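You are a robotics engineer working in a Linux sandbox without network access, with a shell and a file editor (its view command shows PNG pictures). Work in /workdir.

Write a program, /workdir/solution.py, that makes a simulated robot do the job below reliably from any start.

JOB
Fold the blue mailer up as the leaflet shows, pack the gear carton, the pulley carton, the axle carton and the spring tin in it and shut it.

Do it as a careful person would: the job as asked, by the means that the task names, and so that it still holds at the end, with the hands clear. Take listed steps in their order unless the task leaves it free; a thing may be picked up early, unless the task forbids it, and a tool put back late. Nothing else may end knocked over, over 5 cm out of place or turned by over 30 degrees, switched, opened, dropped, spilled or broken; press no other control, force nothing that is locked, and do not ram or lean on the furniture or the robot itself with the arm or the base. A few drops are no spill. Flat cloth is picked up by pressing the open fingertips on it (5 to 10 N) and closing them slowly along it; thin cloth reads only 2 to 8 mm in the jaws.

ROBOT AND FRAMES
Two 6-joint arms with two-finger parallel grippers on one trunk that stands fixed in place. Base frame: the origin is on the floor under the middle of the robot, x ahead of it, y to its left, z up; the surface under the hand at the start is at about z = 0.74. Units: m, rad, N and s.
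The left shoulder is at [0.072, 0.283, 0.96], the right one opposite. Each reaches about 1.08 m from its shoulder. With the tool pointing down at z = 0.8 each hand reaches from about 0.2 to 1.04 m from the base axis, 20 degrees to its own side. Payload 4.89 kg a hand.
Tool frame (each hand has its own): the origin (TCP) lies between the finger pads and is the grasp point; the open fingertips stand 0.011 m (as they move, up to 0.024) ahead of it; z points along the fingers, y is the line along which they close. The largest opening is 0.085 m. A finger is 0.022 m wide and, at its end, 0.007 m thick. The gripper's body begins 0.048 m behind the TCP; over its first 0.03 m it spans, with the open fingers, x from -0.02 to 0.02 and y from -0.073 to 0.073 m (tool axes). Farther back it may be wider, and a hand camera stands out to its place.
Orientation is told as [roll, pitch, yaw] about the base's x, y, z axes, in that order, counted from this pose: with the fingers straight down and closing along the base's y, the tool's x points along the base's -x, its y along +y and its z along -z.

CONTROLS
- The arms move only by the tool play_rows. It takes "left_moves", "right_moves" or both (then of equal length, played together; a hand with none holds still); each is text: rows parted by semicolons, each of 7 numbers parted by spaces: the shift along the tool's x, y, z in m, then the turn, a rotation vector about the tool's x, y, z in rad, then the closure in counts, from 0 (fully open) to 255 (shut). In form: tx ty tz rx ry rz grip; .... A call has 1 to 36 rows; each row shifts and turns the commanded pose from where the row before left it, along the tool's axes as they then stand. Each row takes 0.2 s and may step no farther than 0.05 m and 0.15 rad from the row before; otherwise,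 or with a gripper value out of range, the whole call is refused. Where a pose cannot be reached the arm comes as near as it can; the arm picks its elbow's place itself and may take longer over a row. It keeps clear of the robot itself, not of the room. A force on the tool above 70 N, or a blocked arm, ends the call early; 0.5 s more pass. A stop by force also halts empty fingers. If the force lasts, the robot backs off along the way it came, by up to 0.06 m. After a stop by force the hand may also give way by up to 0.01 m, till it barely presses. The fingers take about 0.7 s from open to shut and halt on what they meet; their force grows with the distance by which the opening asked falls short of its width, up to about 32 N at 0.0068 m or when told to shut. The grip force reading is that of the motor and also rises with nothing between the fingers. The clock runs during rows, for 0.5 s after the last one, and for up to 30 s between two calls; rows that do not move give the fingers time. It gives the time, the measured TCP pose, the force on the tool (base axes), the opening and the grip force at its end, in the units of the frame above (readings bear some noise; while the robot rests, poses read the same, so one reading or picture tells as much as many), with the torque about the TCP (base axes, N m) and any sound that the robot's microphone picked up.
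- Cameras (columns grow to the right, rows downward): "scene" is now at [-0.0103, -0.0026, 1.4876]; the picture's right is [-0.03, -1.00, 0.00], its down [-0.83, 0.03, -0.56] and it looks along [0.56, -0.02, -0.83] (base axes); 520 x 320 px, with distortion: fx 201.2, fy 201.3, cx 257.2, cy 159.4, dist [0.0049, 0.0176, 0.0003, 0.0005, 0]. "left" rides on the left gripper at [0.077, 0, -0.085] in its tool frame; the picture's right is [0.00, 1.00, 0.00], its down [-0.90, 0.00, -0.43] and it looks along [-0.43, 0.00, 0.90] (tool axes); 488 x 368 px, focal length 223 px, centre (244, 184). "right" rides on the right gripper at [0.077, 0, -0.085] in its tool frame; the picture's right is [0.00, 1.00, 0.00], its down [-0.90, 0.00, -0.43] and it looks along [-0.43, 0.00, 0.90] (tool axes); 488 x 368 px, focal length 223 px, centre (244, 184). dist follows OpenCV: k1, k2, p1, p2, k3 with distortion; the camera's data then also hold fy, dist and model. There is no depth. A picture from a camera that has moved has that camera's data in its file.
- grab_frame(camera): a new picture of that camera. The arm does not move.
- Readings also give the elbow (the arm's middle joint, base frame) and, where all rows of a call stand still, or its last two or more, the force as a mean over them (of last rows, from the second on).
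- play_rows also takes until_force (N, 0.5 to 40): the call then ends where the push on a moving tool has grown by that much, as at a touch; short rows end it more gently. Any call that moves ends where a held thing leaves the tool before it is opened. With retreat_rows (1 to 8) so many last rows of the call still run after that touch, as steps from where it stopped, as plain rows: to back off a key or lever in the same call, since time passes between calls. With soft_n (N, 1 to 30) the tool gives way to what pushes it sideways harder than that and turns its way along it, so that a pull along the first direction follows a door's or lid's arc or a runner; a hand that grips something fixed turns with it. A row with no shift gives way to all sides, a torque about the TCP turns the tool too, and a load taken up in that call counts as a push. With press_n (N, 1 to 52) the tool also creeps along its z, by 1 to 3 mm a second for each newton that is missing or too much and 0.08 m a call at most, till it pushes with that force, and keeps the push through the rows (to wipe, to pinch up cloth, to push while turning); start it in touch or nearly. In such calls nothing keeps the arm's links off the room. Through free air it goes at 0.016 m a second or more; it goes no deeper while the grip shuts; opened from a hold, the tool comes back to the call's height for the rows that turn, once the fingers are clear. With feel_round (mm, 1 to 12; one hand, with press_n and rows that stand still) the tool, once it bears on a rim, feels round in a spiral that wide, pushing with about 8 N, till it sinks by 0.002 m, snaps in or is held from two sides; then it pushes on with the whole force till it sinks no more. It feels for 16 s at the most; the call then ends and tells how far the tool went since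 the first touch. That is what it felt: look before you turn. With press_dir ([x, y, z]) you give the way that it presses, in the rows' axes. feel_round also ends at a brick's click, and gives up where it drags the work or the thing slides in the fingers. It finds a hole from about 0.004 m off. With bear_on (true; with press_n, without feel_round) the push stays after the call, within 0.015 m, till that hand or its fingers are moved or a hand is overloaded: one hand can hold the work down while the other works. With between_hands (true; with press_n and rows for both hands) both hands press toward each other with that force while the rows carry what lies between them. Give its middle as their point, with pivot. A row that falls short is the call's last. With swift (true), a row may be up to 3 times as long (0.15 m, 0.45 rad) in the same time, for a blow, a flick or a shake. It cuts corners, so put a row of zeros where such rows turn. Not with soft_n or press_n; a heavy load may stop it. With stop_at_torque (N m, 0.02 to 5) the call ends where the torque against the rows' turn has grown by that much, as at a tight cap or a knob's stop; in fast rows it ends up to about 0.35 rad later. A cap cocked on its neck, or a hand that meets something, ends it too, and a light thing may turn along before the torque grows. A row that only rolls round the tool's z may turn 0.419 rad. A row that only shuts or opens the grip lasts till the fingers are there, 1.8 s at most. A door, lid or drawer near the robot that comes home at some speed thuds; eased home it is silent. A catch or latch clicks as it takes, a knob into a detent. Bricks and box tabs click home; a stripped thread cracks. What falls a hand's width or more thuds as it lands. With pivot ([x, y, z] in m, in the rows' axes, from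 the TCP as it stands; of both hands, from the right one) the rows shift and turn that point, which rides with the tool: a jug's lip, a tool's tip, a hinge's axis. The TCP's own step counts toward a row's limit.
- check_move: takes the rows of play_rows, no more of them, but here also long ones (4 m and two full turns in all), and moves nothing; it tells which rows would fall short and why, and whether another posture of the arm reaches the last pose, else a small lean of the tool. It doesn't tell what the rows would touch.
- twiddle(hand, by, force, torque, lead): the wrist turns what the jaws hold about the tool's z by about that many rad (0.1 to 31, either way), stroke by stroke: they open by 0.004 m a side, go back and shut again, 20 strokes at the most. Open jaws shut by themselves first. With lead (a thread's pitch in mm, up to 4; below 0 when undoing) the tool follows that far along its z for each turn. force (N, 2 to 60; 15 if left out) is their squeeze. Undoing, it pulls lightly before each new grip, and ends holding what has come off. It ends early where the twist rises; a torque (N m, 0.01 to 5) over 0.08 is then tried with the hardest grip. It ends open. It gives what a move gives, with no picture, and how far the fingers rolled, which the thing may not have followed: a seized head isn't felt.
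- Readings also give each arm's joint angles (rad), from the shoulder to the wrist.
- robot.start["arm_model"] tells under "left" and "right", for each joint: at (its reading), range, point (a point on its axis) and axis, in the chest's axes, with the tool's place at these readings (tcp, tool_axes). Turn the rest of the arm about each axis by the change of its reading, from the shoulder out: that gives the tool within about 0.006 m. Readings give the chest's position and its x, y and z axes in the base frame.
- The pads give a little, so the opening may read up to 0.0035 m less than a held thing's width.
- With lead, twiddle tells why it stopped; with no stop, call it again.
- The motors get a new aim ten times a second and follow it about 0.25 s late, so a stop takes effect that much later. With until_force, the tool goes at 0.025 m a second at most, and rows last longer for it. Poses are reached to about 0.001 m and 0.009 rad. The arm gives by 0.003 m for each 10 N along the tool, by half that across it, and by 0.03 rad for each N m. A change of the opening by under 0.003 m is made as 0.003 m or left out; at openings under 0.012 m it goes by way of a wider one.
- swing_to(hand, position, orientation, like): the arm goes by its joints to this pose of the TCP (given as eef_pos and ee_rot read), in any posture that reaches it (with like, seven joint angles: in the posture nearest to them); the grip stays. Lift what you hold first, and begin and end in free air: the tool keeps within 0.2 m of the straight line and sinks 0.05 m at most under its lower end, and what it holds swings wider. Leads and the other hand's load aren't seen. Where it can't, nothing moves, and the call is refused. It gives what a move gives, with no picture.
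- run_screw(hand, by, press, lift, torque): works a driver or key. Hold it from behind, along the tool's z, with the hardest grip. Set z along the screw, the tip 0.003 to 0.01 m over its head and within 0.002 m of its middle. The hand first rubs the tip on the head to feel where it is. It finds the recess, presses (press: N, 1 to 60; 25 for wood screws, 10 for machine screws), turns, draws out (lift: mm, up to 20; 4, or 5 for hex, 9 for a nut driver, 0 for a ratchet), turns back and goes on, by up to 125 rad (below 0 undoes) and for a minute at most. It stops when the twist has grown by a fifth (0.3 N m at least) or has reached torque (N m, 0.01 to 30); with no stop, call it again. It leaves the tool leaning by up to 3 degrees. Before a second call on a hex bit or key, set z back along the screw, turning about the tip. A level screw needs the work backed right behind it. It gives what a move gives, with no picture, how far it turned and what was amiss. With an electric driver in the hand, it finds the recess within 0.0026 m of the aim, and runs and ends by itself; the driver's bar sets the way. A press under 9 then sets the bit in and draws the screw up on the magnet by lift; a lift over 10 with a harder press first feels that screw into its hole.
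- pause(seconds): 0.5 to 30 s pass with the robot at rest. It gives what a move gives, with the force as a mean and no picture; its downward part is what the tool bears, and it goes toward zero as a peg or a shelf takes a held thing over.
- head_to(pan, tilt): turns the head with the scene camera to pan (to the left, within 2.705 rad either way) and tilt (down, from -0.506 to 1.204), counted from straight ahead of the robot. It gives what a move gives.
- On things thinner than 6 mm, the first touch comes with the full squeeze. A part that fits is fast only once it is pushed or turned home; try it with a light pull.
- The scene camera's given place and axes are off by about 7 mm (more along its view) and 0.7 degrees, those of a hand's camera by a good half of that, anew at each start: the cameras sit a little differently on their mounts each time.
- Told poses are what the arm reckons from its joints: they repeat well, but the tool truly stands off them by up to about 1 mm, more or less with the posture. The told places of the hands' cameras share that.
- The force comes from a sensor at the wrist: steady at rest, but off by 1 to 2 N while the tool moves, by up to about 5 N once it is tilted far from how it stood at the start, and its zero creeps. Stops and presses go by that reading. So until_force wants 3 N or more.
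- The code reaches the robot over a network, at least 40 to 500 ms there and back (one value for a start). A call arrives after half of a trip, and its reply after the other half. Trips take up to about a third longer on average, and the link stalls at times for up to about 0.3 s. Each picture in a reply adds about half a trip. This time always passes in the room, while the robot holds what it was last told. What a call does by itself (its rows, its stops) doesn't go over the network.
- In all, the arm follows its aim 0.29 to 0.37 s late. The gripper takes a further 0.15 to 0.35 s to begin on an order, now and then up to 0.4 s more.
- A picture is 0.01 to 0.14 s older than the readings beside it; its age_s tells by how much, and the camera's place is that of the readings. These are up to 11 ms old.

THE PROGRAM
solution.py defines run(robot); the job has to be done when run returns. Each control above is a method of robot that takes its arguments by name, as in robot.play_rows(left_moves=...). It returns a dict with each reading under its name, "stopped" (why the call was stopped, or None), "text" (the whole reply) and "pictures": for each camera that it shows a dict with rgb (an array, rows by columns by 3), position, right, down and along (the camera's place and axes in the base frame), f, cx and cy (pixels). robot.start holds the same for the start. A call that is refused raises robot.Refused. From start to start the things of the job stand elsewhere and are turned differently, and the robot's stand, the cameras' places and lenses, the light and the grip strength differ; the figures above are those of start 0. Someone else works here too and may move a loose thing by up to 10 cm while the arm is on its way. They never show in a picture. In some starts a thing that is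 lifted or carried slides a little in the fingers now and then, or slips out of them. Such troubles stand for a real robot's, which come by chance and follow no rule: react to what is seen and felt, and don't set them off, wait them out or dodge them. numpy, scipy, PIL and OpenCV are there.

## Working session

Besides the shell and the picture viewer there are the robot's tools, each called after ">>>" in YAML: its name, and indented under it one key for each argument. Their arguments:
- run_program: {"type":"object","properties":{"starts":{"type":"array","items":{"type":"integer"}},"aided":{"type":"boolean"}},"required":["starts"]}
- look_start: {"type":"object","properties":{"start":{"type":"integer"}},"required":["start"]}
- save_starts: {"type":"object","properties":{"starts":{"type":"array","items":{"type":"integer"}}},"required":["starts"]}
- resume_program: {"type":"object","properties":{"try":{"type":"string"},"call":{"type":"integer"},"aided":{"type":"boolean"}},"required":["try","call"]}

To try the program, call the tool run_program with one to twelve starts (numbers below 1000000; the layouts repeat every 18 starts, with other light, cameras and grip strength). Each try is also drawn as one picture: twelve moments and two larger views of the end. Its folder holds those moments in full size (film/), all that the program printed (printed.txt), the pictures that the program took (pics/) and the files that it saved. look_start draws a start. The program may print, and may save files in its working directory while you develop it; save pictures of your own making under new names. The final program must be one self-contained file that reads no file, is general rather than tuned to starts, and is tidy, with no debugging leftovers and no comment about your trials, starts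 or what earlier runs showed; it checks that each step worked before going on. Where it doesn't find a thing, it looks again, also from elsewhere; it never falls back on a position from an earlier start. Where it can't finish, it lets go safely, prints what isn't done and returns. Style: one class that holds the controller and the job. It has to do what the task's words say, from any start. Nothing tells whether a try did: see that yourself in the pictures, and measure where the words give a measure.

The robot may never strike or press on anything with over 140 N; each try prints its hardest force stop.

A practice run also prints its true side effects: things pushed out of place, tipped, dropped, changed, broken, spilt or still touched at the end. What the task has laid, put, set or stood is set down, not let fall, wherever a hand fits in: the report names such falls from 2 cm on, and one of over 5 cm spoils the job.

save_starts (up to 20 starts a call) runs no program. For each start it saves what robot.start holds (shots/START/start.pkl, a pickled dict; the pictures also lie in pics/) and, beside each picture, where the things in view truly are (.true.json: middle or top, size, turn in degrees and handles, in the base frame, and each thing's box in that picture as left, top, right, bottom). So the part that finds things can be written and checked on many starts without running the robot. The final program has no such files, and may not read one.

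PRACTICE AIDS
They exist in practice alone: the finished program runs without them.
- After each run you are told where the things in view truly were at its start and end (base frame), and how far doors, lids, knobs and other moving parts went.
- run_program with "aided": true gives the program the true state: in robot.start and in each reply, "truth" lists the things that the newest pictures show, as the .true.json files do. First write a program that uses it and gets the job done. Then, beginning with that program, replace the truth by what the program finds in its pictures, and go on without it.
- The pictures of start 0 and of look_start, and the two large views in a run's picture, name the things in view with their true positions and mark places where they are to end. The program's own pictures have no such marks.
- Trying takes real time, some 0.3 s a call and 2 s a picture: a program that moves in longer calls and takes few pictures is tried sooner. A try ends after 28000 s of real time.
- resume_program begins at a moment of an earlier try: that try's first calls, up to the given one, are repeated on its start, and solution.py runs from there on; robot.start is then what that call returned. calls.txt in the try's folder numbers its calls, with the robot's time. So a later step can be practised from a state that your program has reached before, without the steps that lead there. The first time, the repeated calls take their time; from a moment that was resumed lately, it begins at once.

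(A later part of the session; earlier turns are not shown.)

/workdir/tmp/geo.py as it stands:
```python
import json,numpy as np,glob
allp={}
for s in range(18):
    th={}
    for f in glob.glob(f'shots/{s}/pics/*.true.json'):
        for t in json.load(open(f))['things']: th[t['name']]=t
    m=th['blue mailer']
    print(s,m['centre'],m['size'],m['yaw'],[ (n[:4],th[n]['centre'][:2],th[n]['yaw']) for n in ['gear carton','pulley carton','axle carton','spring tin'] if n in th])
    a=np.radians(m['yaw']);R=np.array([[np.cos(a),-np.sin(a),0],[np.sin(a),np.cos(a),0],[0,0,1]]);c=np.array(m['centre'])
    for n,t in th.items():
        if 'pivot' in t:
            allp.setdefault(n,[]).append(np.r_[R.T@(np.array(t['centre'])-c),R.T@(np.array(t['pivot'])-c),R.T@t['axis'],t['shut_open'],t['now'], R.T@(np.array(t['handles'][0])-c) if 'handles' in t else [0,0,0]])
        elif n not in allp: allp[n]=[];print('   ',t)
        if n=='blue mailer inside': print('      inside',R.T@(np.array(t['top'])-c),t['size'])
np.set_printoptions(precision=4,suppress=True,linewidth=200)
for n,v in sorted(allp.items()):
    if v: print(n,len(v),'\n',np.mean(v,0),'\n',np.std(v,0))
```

```bash
cd /workdir; cat src/f_pack.py; cat dev/harness.py; cat dev/exp_roll.py
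```

```text
    # ---------------------------------------------------------------- the items

    def item_place(self, name):
        """The item's middle in the mailer frame."""
        return self.to_mailer(vec(*self.items[name][:2], self.state["z"]))

    def in_mailer(self, name):
        return name in self.items and (abs(self.item_place(name)[:2]) < (100, 60)).all()

    def see_item(self, name, views, half):
        """Updates the item's place if the views show it near where it was; says whether they do."""
        height = ITEM_HEIGHT + CARD * self.in_mailer(name)
        place = self.spot_item(name, views, self.items[name], half, height) if name in self.items else None
        if place is not None:
            self.items[name] = place
        return place is not None

    def search_item(self, name):
        """Looks all over the table for an item, from above each part of it in turn."""
        for hand in SIDE:
            self.park(hand)
        last = self.items.get(name, self.to_base(vec(-280, 0, 0)))
        for target, swing in ((last, 0), (last, 70), (self.frame[1], 0), (self.to_base(vec(-260, -150, 0)), -40),
                              (self.to_base(vec(-260, 170, 0)), 40), (self.to_base(vec(260, 0, 0)), 0)):
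            target = vec(*target[:2], self.state["z"])
            hand = self.nearer_hand(target)
            self.move(hand, self.overhead(hand, target, 300, swing, 85))
            place = self.spot_item(name, self.look(hand, SCENE), target, 300)
            self.park(hand)
            if place is not None:
                self.items[name] = place
                return
        raise RuntimeError(f"the {name} was not found")

    def grips(self, name, any_way=False):
        """The ways to take an item, the roomiest first, as (clearance of the fingers, hand, azimuth, width)."""
        item, place = ITEMS[name], self.items[name]
        centre = vec(*place[:2], self.state["z"] + 27)
        standing = self.to_base(np.array([point for point in self.to_mailer(self.border_points(self.state)) if point[2] > 30] or [(0, 0, 0)]))
        clearance = np.minimum(self.from_items(set(ITEMS) - {name}), self.distances(self.table["taken"]))
        turns = range(0, 360, 20) if item.rounding else (0, 90, 180, 270) if any_way and item.length < 75 else (item.grip_turn, item.grip_turn + 180)
        ways = []
        for hand in SIDE:
            for angle in turns:
                width, azimuth = item.length if angle % 180 == 0 else item.width, place[2] + angle + 90
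                axes = pointing(azimuth)
                fingers = centre + np.outer((-1, 1), axes[:, 1]) * (width / 2 + 12)
                knuckles = centre + np.outer((-1, 0, 1), axes[:, 1]) * 60
                room = min(self.map_value(clearance, fingers).min() - 11, self.map_value(self.table["from tall"], knuckles).min() - 40,
                           np.linalg.norm((standing[:, None] - knuckles)[..., :2], axis=-1).min() - 22 if standing[:, 2].max() > centre[2] else 99,
                           min(self.leeway(hand, centre + (0, 0, up), axes) for up in (0, 120)) - 10)
                preference = -abs(wrap(azimuth - heading(self.shoulder(hand) - centre))) / 60 - 7 * (hand == RIGHT)
                ways.append((min(room, 14) + preference, room, hand, azimuth, width))
        return [way[1:] for way in sorted(ways, reverse=True)]

    def pick(self, name, any_way=False):
        """Takes an item and lifts it; gives the hand and the width held."""
        if name not in self.items:
            self.search_item(name)
        hand = self.grips(name, any_way)[0][1]
        if hand == RIGHT or self.item_place(name)[0] > -80:
            self.park(HAND[-SIDE[hand]], self.items[name])

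        def over(height):
            _, _, azimuth, width = next(way for way in self.grips(name, any_way) if way[1] == hand)
            tcp = vec(*self.items[name][:2], self.state["z"] + height + self.tip_length(width))
            return Pose(tcp, pointing(azimuth), min(width + 14, 85)), width

        pose = over(150)[0]
        self.move(hand, self.in_reach(hand, pose._replace(tcp=vec(*pose.tcp[:2], max(pose.tcp[2], self.goal[hand].tcp[2])))), pose)
        for height in (150, 90, 90, 90):
            before = self.items[name]
            if not self.see_item(name, self.look(hand, SCENE) if height > 100 else self.look(hand), 130):
                self.search_item(name)
                raise RuntimeError(f"the {name} was not where it had been")
            moved = np.linalg.norm(self.items[name][:2] - before[:2])
            if height < 100 and moved < 8:
                break
            self.move(hand, over(90)[0])
        pose, width = over(28)
        self.move(hand, pose)
        self.touch_down(hand, 25.5, 6)
        if self.goal[hand].tcp[2] > pose.tcp[2] - 19:
            raise RuntimeError(f"a finger came down on something beside the {name}")
        self.set_jaws(hand, width - 12, 6)
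        if abs(self.opening(hand) - width + 2) > 5:
            raise RuntimeError(f"the jaws did not close on the {name}")
        return hand, width

    def carry(self, hand, name, width, stops, nudge=0.0):
        """Takes the held item through stops (point of the mailer frame, azimuth) and sets it down; failing that, takes it back."""
        trail = [self.goal[hand]._replace(tcp=self.goal[hand].tcp + (0, 0, 20))]
        try:
            self.move(hand, trail[0], step=10)
            for point, azimuth in stops:
                self.move(hand, self.pose(point, pointing(azimuth), width)._replace(width=0), step=30 if point[2] > 40 else 14)
                if self.opening(hand) < 12:
                    raise RuntimeError(f"the {name} slipped out of the jaws")
                trail.append(self.goal[hand])
            if self.touch_down(hand, 30) > 19:
                raise RuntimeError(f"the {name} came down on something")
            self.shift(hand, (0, nudge, 0.3), step=5)
        except RuntimeError:
            if self.opening(hand) > 12:
                self.move(hand, *reversed(trail), step=20)
                self.touch_down(hand)
                self.release(hand, name, width)
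            raise
        self.release(hand, name, width)

    def release(self, hand, name, width):
        self.items[name] = vec(*self.goal[hand].tcp[:2], heading(self.goal[hand].axes[:, 1]) + 90 * (width < ITEMS[name].length))
        self.set_jaws(hand, width + 7, 5)
        self.shift(hand, (0, 0, 90))

    def set_aside(self, name, from_work):
        """Puts an item on a free spot of the table nearby; `from_work` maps the distance from what must stay free."""
        hand, width = self.pick(name, any_way=True)
        grid, axes, flat = self.table["grid"], self.goal[hand].axes, self.state["back"] < 30
        ways, from_taken = np.linspace(self.to_base(self.item_place(name)), grid, 7)[1:], self.distances(self.table["taken"])
        from_lid = (abs(self.to_mailer(ways)[..., :2] - (0, 95)) - (150, 45)).max(-1).min(0)
        room = np.min([from_work, self.from_items(set(ITEMS) - {name}) - 8, from_taken - 8, self.table["from edge"] + 12,
                       self.map_value(self.table["from tall"], ways).min(0) - 45, from_lid + 999 * flat]
                      + [45 + self.leeway(hand, grid + (0, 0, up), axes) for up in (25, 175)], axis=0)
        score = np.minimum(room, 64) - np.linalg.norm(grid[..., :2] - self.items[name][:2], axis=-1) / 25
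        way, azimuth = ways.reshape(6, -1, 3)[:, score.argmax()], heading(axes[:, 0]) - self.state["yaw"]
        spot, height = self.to_mailer(way[-1]), (0, 0, 45 if flat and self.map_value(from_taken, way).min() > 65 else 105)
        self.carry(hand, name, width, [(point, azimuth) for point in (self.item_place(name) + height, spot + height, spot + (0, 0, 20))])
        self.see_item(name, self.look(hand), 30)
        self.park(hand)

    def look_inside(self):
        """Measures the mailer and what lies in it from above; gives the items that it shows."""
        self.move(LEFT, self.pose((0, -15, 135), pointing(-90), 70))
        views = [view for view in self.locate() if view["camera"] == LEFT]
        return [name for name in ITEMS if self.in_mailer(name) and self.see_item(name, views, 35)]

    def push_item(self, name):
        """Pushes an item along the mailer's floor toward its slot, with the shut fingertips."""
        axes, slot, place = pointing(-90), vec(*ITEMS[name].slot, 0), self.item_place(name)
        direction = np.sign(slot - place) * (abs(slot - place) == abs(slot - place).max())
        behind = place - np.arange(70)[:, None] * direction
        reach = (self.outside_item(name, self.items[name], self.to_base(behind))[0] < 0).sum() + abs(direction) @ (5.5, 11, 0)
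        start, end = (np.clip(point, (-50, -36, 0), (52, 32, 0)) + (0, 0, 8)
                      for point in (place - (reach + 9) * direction, place + ((slot - place) @ direction - reach) * direction))
        self.move(LEFT, self.pose((*start[:2], 90), axes), rows=5)
        self.move(LEFT, self.pose((*start[:2], 32), axes), step=20)
        if self.touch_down(LEFT, 24) < 12:
            self.move(LEFT, self.pose(end, axes), step=6)
            self.shift(LEFT, -6 * direction)
            self.items[name][:2] += (self.frame[0] @ direction)[:2] * ((slot - place) @ direction)
        self.rise(LEFT, 90)

    def lay_in(self, name):
        item = ITEMS[name]
        if name in self.items and self.grips(name)[0][0] < 2:
            self.set_aside(name, self.needed_room(vec(self.state["x"], self.state["y"], self.state["yaw"])[None], []) - 50)
        hand, width = self.pick(name)
        start, (x, y) = self.item_place(name), item.drop
        points = [(190 * np.sign(start[0]), -15, 105)] * bool(start[1] > -70) + [(x, min(y, -15), 105), (x, y, 95), (x, y, 26)]
        self.carry(hand, name, width, [(start + (0, 0, 105), heading(self.goal[hand].axes[:, 0]) - self.state["yaw"]),
                                       *[(point, SIDE[hand] * item.grip_turn - 90) for point in points]], item.nudge)
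        if hand == RIGHT:
            self.perch(RIGHT)
            self.perch(LEFT)

    def pack(self, name):
        """Lays an item in the mailer and pushes it to its slot."""
        if self.stage != "packing":
            self.take_hold("packing")
        if not self.in_mailer(name):
            self.lay_in(name)
        for pushes_left in (3, 2, 1, 0):
            if name not in self.look_inside():
                self.perch(LEFT)
                self.search_item(name)
                raise RuntimeError(f"the {name} is not where it was laid")
            if not pushes_left or abs(self.item_place(name)[:2] - ITEMS[name].slot).max() < 7:
                break
            self.push_item(name)
        self.perch(LEFT)

    def check_contents(self):
        """Packs anew whatever the mailer does not show in its slot."""
        seen = self.look_inside()
        self.perch(LEFT)
        for name, item in ITEMS.items():
            if name not in seen or abs(self.item_place(name)[:2] - item.slot).max() > 10:
                self.pack(name)


# ======================================================================== dev harness
import pickle, time, os, sys, glob, traceback, builtins, resource
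cv2.setNumThreads(1)
TRUE={'front':'front wall','back':'back wall','lid':'lid','tuck':'tuck flap'}
for h_ in SIDE: TRUE.update({f'{h_} front ear':f'{h_} front ear',f'{h_} back ear':f'{h_} back ear',f'{h_} outer wall':f'{h_} outer wall',f'{h_} rim':f'{h_} wall top',f'{h_} inner wall':f'{h_} inner wall',f'{h_} wing':f'{h_} lid wing'})
SHORT={k:(''.join(w[0] for w in k.split()) if ' ' in k else k) for k in TRUE}
LOG=open('log.txt','w')
def log(*a): builtins.print(*a,file=LOG,flush=True)
def print(*a): log('PRINT',*a)
def fm(v,k=0): return ' '.join('%.*f'%(k,x) for x in v)
class Dev(MailerJob):
    OVERRIDE=False; RESUME=None; STOP=None; WATCH=()
    def __init__(s,robot):
        s.n=0; s.fits=[]; s.truth={}; s.fresh={}; s.pics=0; s.recs=[]; s.what=''; s.t0=time.time()
        super().__init__(robot); s.take(robot.start); s.first=robot.start
    def take(s,r):
        for x in r.get('truth') or []: s.truth[x['name']]=x; s.fresh[x['name']]=s.n
    def note(s,r):
        s.n+=1; s.take(r)
        for l in r['text'].split('\n'):
            if l.startswith('heard') or 'reach' in l or 'would' in l: log('   !',l[:170])
        return super().note(r)
    def play(s,paths,**o):
        st=super().play(paths,**o); hand=list(paths)[0]; p,_=s.measured(hand); ot=HAND[-SIDE[hand]]
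        fr=[f.name for f in traceback.extract_stack()[:-1] if f.name not in('move','play','shift','<lambda>','once')][-1]
        log('#%d'%s.n,fr,hand[0].upper(),fm(s.tip(hand),1),'e',fm((p-s.goal[hand].tcp)@s.frame[0],1),'F',fm(s.force(hand)),'w%.0f'%s.opening(hand),'o',fm(s.force(ot)),'' if 'as much as was asked' in st else st[:110])
        if fr in s.WATCH and s.truth and abs(s.tip(hand)[0])<140:
            s.look(SCENE,LEFT,RIGHT); t=s.true_state(); m=s.truth['blue mailer']
            log('  T',' '.join('%s=%.0f'%(SHORT.get(k,k),v) for k,v in t.items() if not k.startswith(ot)),'z%.0f'%(1000*m['centre'][2]),'tilt',m.get('tilt'),
                'iw',fm(s.to_mailer(1000*vec(*s.truth.get(f'blue mailer {hand} inner wall',m)['centre']))),'ow',fm(s.to_mailer(1000*vec(*s.truth.get(f'blue mailer {hand} outer wall',m)['centre']))))
        return st
    def true_state(s,age=3):
        t={}
        for k,v in TRUE.items():
            x=s.truth.get('blue mailer '+v)
            if x and s.n-s.fresh['blue mailer '+v]<=age: t[k]=x['now']
        m=s.truth.get('blue mailer')
        if m and s.n-s.fresh['blue mailer']<=age: t.update(x=1000*m['centre'][0],y=1000*m['centre'][1],yaw=s.state['yaw']+wrap(m['yaw']-s.state['yaw']))
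        return t
    def look(s,*cams):
        out=[]
        for c in cams:
            v=super().look(c)[0]; v['n']=s.n; v['reply']={k:x for k,x in s.reply.items() if k not in('pictures','truth','text')}; out.append(v)
        return out
    def slim(s,v): return {**{k:x for k,x in v.items() if k not in('rgb','warmth','clear','blue')},'png':cv2.imencode('.png',np.uint8(v['rgb']))[1],'clear':cv2.imencode('.png',np.uint8(v['clear']*255))[1]}
    def fit(s,*a):
        f=super().fit(*a); s.fits.append(f); return f
    def track(s,views):
        before=dict(s.state); a=(dict(s.expected),); s.fits=[]; t0=time.process_time(); ok=super().track(views); t=s.true_state(); s.share=max(f.share for f in s.fits)
        pickle.dump({'views':[s.slim(v) for v in views],'before':before,'args':a,'after':dict(s.state),'true':t,'what':s.what},open('trk%04d.pkl'%s.n,'wb'))
        err={k:s.state[k]-t[k] for k in t}
        bad={k:e for k,e in err.items() if abs(e)>(3 if k in('x','y') else 2 if k=='yaw' else 12 if 'rim' in k or 'inner' in k else 5)}
        log('TRK #%d'%s.n,'%.1fs'%(time.process_time()-t0),'sh%.2f'%getattr(s,'share',0),'@',fm([s.state[k] for k in('x','y','yaw')]),'err',fm([err.get(k,99) for k in('x','y','yaw')],1),
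            ' '.join('%s=%.0f'%(SHORT[k],t.get(k,s.state[k]))+('(%+.0f)'%err[k] if abs(err.get(k,0))>1.5 else '' if k in t else '?') for k in CREASES if abs(t.get(k,0))>2.5 or abs(s.state[k])>2.5),'BAD '+','.join(SHORT.get(k,k) for k in bad) if bad else '','' if ok else 'LOST')
        if s.OVERRIDE: s.state.update({k:t[k] for k in bad})
        return ok
    def item_err(s,name,place):
        x=s.truth.get(name)
        if not x or s.n-s.fresh[name]>3: return None
        return vec(place[0]-1000*x['centre'][0],place[1]-1000*x['centre'][1],0 if 'tin' in name else wrap(2*(place[2]-x['yaw']))/2)
    def spot_item(s,name,views,centre,half,height=ITEM_HEIGHT):
        p=super().spot_item(name,views,centre,half,height); e=None if p is None else s.item_err(name,p); x=s.truth.get(name)
        if half<500: pickle.dump({'views':[s.slim(v) for v in views],'state':dict(s.state),'args':(name,centre,half,height),'true':x,'items':dict(s.items)},open('itm%04d_%s.pkl'%(s.n,name[0]),'wb'))
        log('ITEM #%d'%s.n,name,'NONE' if p is None else fm(s.to_mailer(vec(*p[:2],0))[:2])+' %.0f'%(p[2]-s.state['yaw']),'' if e is None else 'err '+fm(e,1)+(' BAD' if abs(e).max()>5 else ''),'' if not x else 'tilt%d z%.0f'%(x['tilt'],1000*x['centre'][2]))
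        return p
    def release(s,hand,name,width):
        if s.truth:
            s.look(hand); x=s.truth.get(name)
            if x: log('HELD',name,fm((1000*vec(*x['centre'])-s.measured(hand)[0])@s.frame[0],1),'tilt',x['tilt'])
        super().release(hand,name,width)
    def calibrate(s,views,h):
        super().calibrate(views,h); t=s.true_state(99); m=s.truth.get('blue mailer')
        log('CAL',fm([s.state[k] for k in('x','y','yaw','z')],1),'true',fm([t.get(k,0) for k in('x','y','yaw')]),m and m['foot_top_z'])
        if h<1: pickle.dump([s.slim(v) for v in views],open('survey.pkl','wb'))
    def plan_slide(s,stage,r):
        t0=time.process_time(); w=super().plan_slide(stage,r); log('PLAN',stage,len(w)-1,fm(w[0]),'->',fm(w[-1]),'%.1fs'%(time.process_time()-t0)); return w
    def steps(s):
        def wrapd(i,what,m):
            def f(*a):
                if s.what==what: log('=== again'); return m(*a)
                s.what=what; log('=== %d %s  call %d sim %.0f real %.0f cpu %.0f mem %d'%(i,what,s.n,s.reply['time'],time.time()-s.t0,time.process_time(),resource.getrusage(0).ru_maxrss//1024))
                pickle.dump({k:getattr(s,k) for k in('state','table','items','table_colour','holds','n','stage','expected')}|{'goal':{h:tuple(g) for h,g in s.goal.items()},'i':i,'time':s.reply['time'],'start':{k:s.robot.start[k] for k in('chest position','arm_model')} if not s.RESUME else s.old},open('ck%02d.pkl'%i,'wb'))
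                if s.STOP is not None and i>=s.STOP: raise KeyboardInterrupt
                return m(*a)
            return f
        L=[(w,wrapd(i,w,m),*a) for i,(w,m,*a) in enumerate(super().steps())]
        if s.RESUME:
            c=pickle.load(open(s.RESUME,'rb')); s.old=c['start']; s.robot.start.update(c['start'])
            for k in('state','table','items','table_colour','holds','n','stage','expected'): setattr(s,k,c[k])
            s.goal={h:Pose(*g) for h,g in c['goal'].items()}; L=L[c['i']:]
        return L
def run(robot):
    J=Dev(robot)
    try: J.run()
    except KeyboardInterrupt: pass
    except Exception: log('CRASH',traceback.format_exc()); return
    J.look(SCENE,LEFT,RIGHT); log('END sim %.0f'%J.reply['time'],{SHORT.get(k,k):round(v) for k,v in J.true_state().items()},{k[0]:fm(J.to_mailer(1000*vec(*J.truth[k]['centre']))) for k in ITEMS if k in J.truth})

def run(robot):
    J=Dev(robot); d,n=EXP[round(1000*robot.start['time']/1000)>550]
    c=pickle.load(open(f'/workdir/runs/{d}/ck10.pkl','rb')); robot.start.update(c['start'])
    for k in('table','items','table_colour'): setattr(J,k,c[k])
    J.state=pickle.load(open(f'/workdir/runs/{d}/trk{n:04d}.pkl','rb'))['after']; J.holds={LEFT:30}; J.stage='right side'; J.n=n
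    J.goal[RIGHT]=J.goal[RIGHT]._replace(width=85); J.goal[LEFT]=J.goal[LEFT]._replace(width=0); Dev.WATCH=('roll_side',); J.look(SCENE,LEFT,RIGHT)
    try: BODY(J)
    except RuntimeError as e: log('ERR',e)
    J.look(SCENE,LEFT,RIGHT); log('END',{SHORT.get(k,k):round(v) for k,v in J.true_state().items()})
EXP={True:('041_start57',298),False:('041_start70',246)}
DEEP=7.0
def BODY(J):
    J.roll_side(1); J.perch(RIGHT); J.locate()
```

```bash
cd /workdir; sed -i 's/DEEP/7/g' src/e_fold.py; grep -n "109.8 - width\|104.5" src/e_fold.py; cat tmp/mk.sh; wc -l tmp/mock.py; time sh tmp/mk.sh "18 19 20 21 22 23 24 25 26" "27 28 29 30 31 32 33 35" 2>&1 | cut -c1-220 | tail -80
```

```text
235:                self.move(hand, at((109.8 - width, 7), 0, 0, width), rows=6)
236:            self.move(hand, at((104.5, 7), 0), rows=8)
239:        self.move(hand, self.pose((104.5 * side, 0, 7), axes, 30), rows=5)
240:        self.move(hand, self.pose((104.5 * side, 0, 110), axes, 30))
cd /workdir; sh mk.sh final; (python3 tmp/mock.py ${1:-18 19 20 21 22 23} > tmp/m1.txt 2>&1 &  python3 tmp/mock.py ${2:-24 25 26 27 28 29} > tmp/m2.txt 2>&1; wait); cat tmp/m1.txt tmp/m2.txt | sed -E 's/\[set_jaws[^]]*\]//g; s/\[[a-z_0-9:]* [lr] wrists (1[6-9].|200)\]//g' | grep -E '\[|slide|aside|start|Error|line|Giving|Not' | cut -c1-300
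87 tmp/mock.py
built
start 18
   lifting the back wall aside-g44 aside-p148 aside-a73 slide8(511,-33,-105) at(-240,10),(100,-160)    
   rolling the right wall slide5(541,-14,-80)
   packing the pulley carton [pick:1346 l taken 0] 
start 19
   finding the blank [survey:619 l leeway -8]
   lifting the back wall aside-s41 slide8(379,-452,-137) at(-200,130),(80,150)  
   straightening the lid [straighten_lid:1084 r leeway -15]
   folding the right back ear slide7(409,-462,-102) [fold_ear:1122 r taken 0]
   folding the left wing aside-a114 aside-s115 slide8(409,-382,-102) slide8(429,-302,-102) slide8(509,-222,-62)  
   packing the gear carton slide3(509,-192,-62) 
   packing the axle carton aside-a88 
start 20
   lifting the back wall aside-g61 slide6(453,-129,-97) at(-230,100),(150,40)  
start 21
   lifting the back wall aside-g39 slide8(609,-158,-17) at(50,120),(-150,-100) slide8(569,-158,-57) at(90,140),(100,-140)   
start 22
   lifting the back wall aside-g54 aside-a52 aside-s35 aside-s469 slide8(363,-104,-83) at(-260,90),(90,-50) slide2(383,-84,-93) at(-210,70),(160,-10)    
   folding the right back ear slide6(443,-94,-88)
start 23
   lifting the back wall aside-g166 aside-p102 aside-a44 aside-s330 aside-p0 aside-p0 aside-p0 aside-p0 aside-p0 aside-p0 aside-p0 aside-p0 aside-p0 aside-p0 aside-p0 aside-p0 aside-p0     [land:278 r leeway -34] [land:2
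   squaring the back wall [press_back:1066 r leeway -99] [press_back:1068 r leeway -77] [press_back:1071 r leeway -98]
   straightening the lid [straighten_lid:1086 r leeway -81] [straighten_lid:1087 r leeway -48]
   folding the right back ear slide8(633,-71,-67)
   packing the gear carton slide2(623,-61,-57) 
start 24
   lifting the back wall aside-g51 aside-a83 aside-g44 aside-p203 aside-a177 aside-s43 slide8(518,-62,-52) at(-30,170),(90,-80) slide5(468,-12,-67) at(-260,40),(110,-60)     
start 25
   packing the gear carton slide4(440,-157,-91) 
start 26
   lifting the back wall aside-s235 slide6(370,-77,-97) at(-230,-100),(-110,160)   [hold_panel:939 l taken 0] [bear_down:298 l taken 0] 
   folding the right back ear aside-a14 slide7(440,-77,-97) 
start 27
   lifting the back wall aside-a183 aside-s59 slide8(520,-55,-94) at(-260,80),(60,-120) aside-g26    
   rolling the right wall slide3(550,-26,-79)
start 28
   lifting the back wall slide2(566,-147,-57) at(-180,-10),(190,-50) 
start 29
   lifting the back wall aside-g27 aside-p63 aside-a128 slide8(601,-52,-79) at(-180,120),(100,-130) slide8(521,27,-119) at(-240,60),(40,-200) slide1(511,37,-124) at(-190,0),(180,-40)    
   rolling the right wall slide7(560,86,-89)
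start 30
   lifting the back wall aside-a118 aside-p36 slide7(564,-148,-60) at(-270,60),(110,-10)   
start 31
   lifting the back wall aside-a112 aside-p45 aside-p45 slide8(517,-183,15) at(140,150),(-140,130) slide8(517,-183,-24) at(140,150),(-60,-70) slide6(487,-153,-54) at(60,190),(110,-80)    
start 32
   lifting the back wall slide7(349,-211,-106) at(-90,80),(170,180) [drag_flat:930 l wrists 157] 
   straightening the lid [straighten_lid:1084 r leeway -14] [straighten_lid:1085 r leeway 1]
   folding the right back ear aside-s140 slide8(429,-161,-91) slide1(439,-151,-86) 
start 33
   lifting the back wall aside-a104 aside-p41 slide8(368,-111,-93) at(-230,-150),(-160,120) [pick:1345 l taken 0] [pick:1346 l taken 0]   [carry:1358 l taken 0]  [drag_flat:930 r wrists 124] 
   folding the right back ear slide7(438,-131,-83)
   folding the left back ear [fold_ear:1122 l taken 0]
start 35
   lifting the back wall aside-g54 slide8(562,-154,-60) at(-270,-10),(110,-80)  
   folding the left back ear aside-p27 
real	3m5.935s
user	5m2.701s
sys	0m1.157s
```

```bash
cd /workdir; cat tmp/mock.py; ls tmp/*.py
```

```text
"""kinematic dry run: python3 tmp/mock.py [v] starts"""
exec(open('/workdir/tmp/i6.py').read().split('def sets')[0])
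import traceback
from scipy.spatial import cKDTree
G={}; exec(open('/workdir/dev/geo.py').read(),G)
HULL={w:G['hull'](w) for w in range(0,90,5)}
cv2.setNumThreads(1)
class Robot:
    class Refused(Exception): pass
    def __init__(s):
        s.start=pickle.load(open('/workdir/shots/0/start.pkl','rb')); s.r={k:v for k,v in s.start.items() if k not in('pictures',)}; s.t=0; s.calls=0
    def play_rows(s,left_moves=None,right_moves=None,**o):
        assert not(left_moves and right_moves) or left_moves.count(';')==right_moves.count(';')
        h=LEFT if left_moves else RIGHT; rows=np.array([r.split() for r in (left_moves or right_moves).split(';')],float)
        assert 1<=len(rows)<=36 and np.linalg.norm(rows[:,:3],axis=1).max()<=.05 and np.linalg.norm(rows[:,3:6],axis=1).max()<=.15,rows
        s.t+=.2*len(rows)+.9; s.calls+=1
        return dict(stopped=None,text='',time=s.t)
    def pause(s,seconds): s.t+=seconds; return dict(stopped=None,text='',time=s.t)
    def head_to(s,pan,tilt): return dict(stopped=None,text='')
class Mock(MailerJob):
    def __init__(s,n,verbose):
        super().__init__(Robot()); s.n=n; s.v=verbose; s.at=dict(s.goal); s.out={}; s.ev=[]
        t=pickle.load(open('/workdir/tmp/leaf.pkl','rb'))[n%18]; s.leaf=vec(1000*t['centre'][0],1000*t['centre'][1],740),turn(z=t['yaw'])
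    def measured(s,h): return (s.at[h].tcp,s.at[h].axes) if hasattr(s,'at') else super().measured(h)
    def opening(s,h): return 40 if traceback.extract_stack()[-2].name in('carry',) else s.at[h].width+10 if traceback.extract_stack()[-2].name=='pick' else s.at[h].width if hasattr(s,'at') else super().opening(h)
    def pts(s,p):
        H=HULL[int(round(p.width/5))*5]; return p.tcp+(H[:,:3]+(0,0,s.tip_length(p.width)))@p.axes.T,H[:,3]
    def flag(s,k,v):
        if v<s.out.get(k,(999,))[0]: s.out[k]=(v,)
    def play(s,paths,**o):
        for h,path in paths.items(): s.check(h,path)
        r=super().play(paths,**o); s.at.update({h:p[-1] for h,p in paths.items()}); return r
    def check(s,h,path):
        fr=[f.name+':%d'%f.lineno for f in traceback.extract_stack()[:-1] if f.name not in('move','play','check','shift','<lambda>','touch_down')][-1]
        other=cKDTree(s.pts(s.at[HAND[-SIDE[h]]])[0]); op=s.at[HAND[-SIDE[h]]]; F=list(zip(PANELS,[x[0] for x in s.slabs],*s.panel_frames(s.state)))
        for p in path:
            lw=s.leeway(h,p.tcp,p.axes)
            if lw<3: s.flag((fr,h[0],'leeway'),lw)
            W,part=s.pts(p); d=other.query(W,distance_upper_bound=40)[0].min()
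            if d<15: s.flag((fr,h[0],'hands'),d)
            d=np.linalg.norm(p.tcp-242*p.axes[:,2]-op.tcp+242*op.axes[:,2])
            if d<200: s.flag((fr,h[0],'wrists'),d)
            if s.table:
                L=(W-s.leaf[0])@s.leaf[1]; d=np.max([abs(L[:,0])-210,abs(L[:,1])-96.5,L[:,2]-265,(-96.5+.505*L[:,2]-L[:,1])*.893],axis=0).min()
                if d<25: s.flag((fr,h[0],'leaflet'),d)
                m=W[:,2]<s.state['z']+70
                if m.any() and s.map_value(s.table['taken'],W[m]).any(): s.flag((fr,h[0],'taken'),0)
                m=W[:,2]<s.state['z']+20
                for nm,pl in s.items.items():
                    if m.any() and not any(k in fr for k in('pick','carry','release','push_item')):
                        d=s.outside_item(nm,pl,W[m])[0].min()
                        if d<3: s.flag((fr,h[0],nm[:4]),d)
                if s.v and not any(k in fr for k in s.CONTACT):
                    for nm,sl,A,t in F:
                        d=(((W-t)@A)@sl[:,:3].T+sl[:,3]).max(1); i=d.argmin()
                        if d[i]<6: s.flag((fr,h[0],nm,G['PART'][int(part[i])]),d[i])
    CONTACT=('bear_down','feel_edge','lift_back','raise_front','press_back','straighten','fold_ear','roll_side','fold_wing','crease_tuck','shut_lid','land','rise')
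    def touch_down(s,h,depth=25,force=4):
        fr=traceback.extract_stack()[-2].name; z0=s.tip(h)[2]
        z=max({'land':-.4,'hold_panel':8,'survey':2.6,'hold_rim':66,'pick':-9,'carry':7,'push_item':-9,'roll_side':67,'shut_lid':68}[fr],z0-depth)
        s.shift(h,(0,0,z-z0),step=3); return z
    def feel_edge(s,h,d,f,first=5): s.shift(h,d*(first+2))
    def force(s,h): return vec(0,0,s.holds.get(h,0))
    def look(s,*c): s.robot.t+=.4*len(c); return []
    def fit(s,views,state,*a): return Fit(state,1,0)
    def search_mailer(s,*a): s.m=pickle.load(open(f'/workdir/tmp/map{s.n}.pkl','rb')); return {k:s.m[0][k] for k in('x','y','yaw')},.9
    def calibrate(s,*a): s.state.update(s.m[0])
    def map_table(s,v): s.table=s.m[1]
    def find_items(s,v): s.items=s.m[2]
    def see_item(s,*a): return True
    def drag_flat(s,w):
        super().drag_flat(w); s.ev.append('at'+str([np.round(s.to_mailer(s.goal[h].tcp)[:2],-1) for h in SIDE]).replace('array','').replace('[','').replace(']','').replace(' ','').replace('.',''))
    def slide(s,w): s.ev.append('slide%d(%d,%d,%d)'%(len(w)-1,*w[-1])); super().slide(w)
    def set_aside(s,n,r): a=s.items[n]; super().set_aside(n,r); s.ev.append('aside-%s%d'%(n[0],np.linalg.norm((s.items[n]-a)[:2])))
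    def steps(s):
        def w(what,m):
            def f(*a):
                s.out={}; s.ev=[]
                try: m(*a)
                finally:
                    if s.out or s.ev: print('  ',what,*s.ev,*['[%s %.0f]'%(' '.join(k),v[0]) for k,v in s.out.items()],flush=True)
            return f
        return [(what,w(what,m),*a) for what,m,*a in super().steps()]
if __name__=='__main__':
    a=sys.argv[1:]; v=a[0]=='v'
    for n in a[v:]:
        J=Mock(int(n),v); print('start',n); J.run(); print('   time %.0f calls %d'%(J.robot.t,J.robot.calls))
tmp/around.py
tmp/cm.py
tmp/col.py
tmp/ed.py
tmp/g1.py
tmp/g2.py
tmp/g3.py
tmp/g4.py
tmp/geo.py
tmp/i1.py
tmp/i2.py
tmp/i3.py
tmp/i4.py
tmp/i5.py
tmp/i6.py
tmp/i7.py
tmp/i8.py
tmp/iset.py
tmp/lib.py
tmp/m1.py
tmp/mock.py
tmp/p1.py
tmp/p2.py
tmp/pr.py
tmp/pr2.py
tmp/q1.py
tmp/r1.py
tmp/rect.py
tmp/t1.py
tmp/t2.py
tmp/t3.py
tmp/t4.py
tmp/t5.py
tmp/t6.py
tmp/t7.py
tmp/top.py
tmp/v1.py
tmp/v2.py
tmp/v3.py
tmp/v5.py
tmp/v6.py
```

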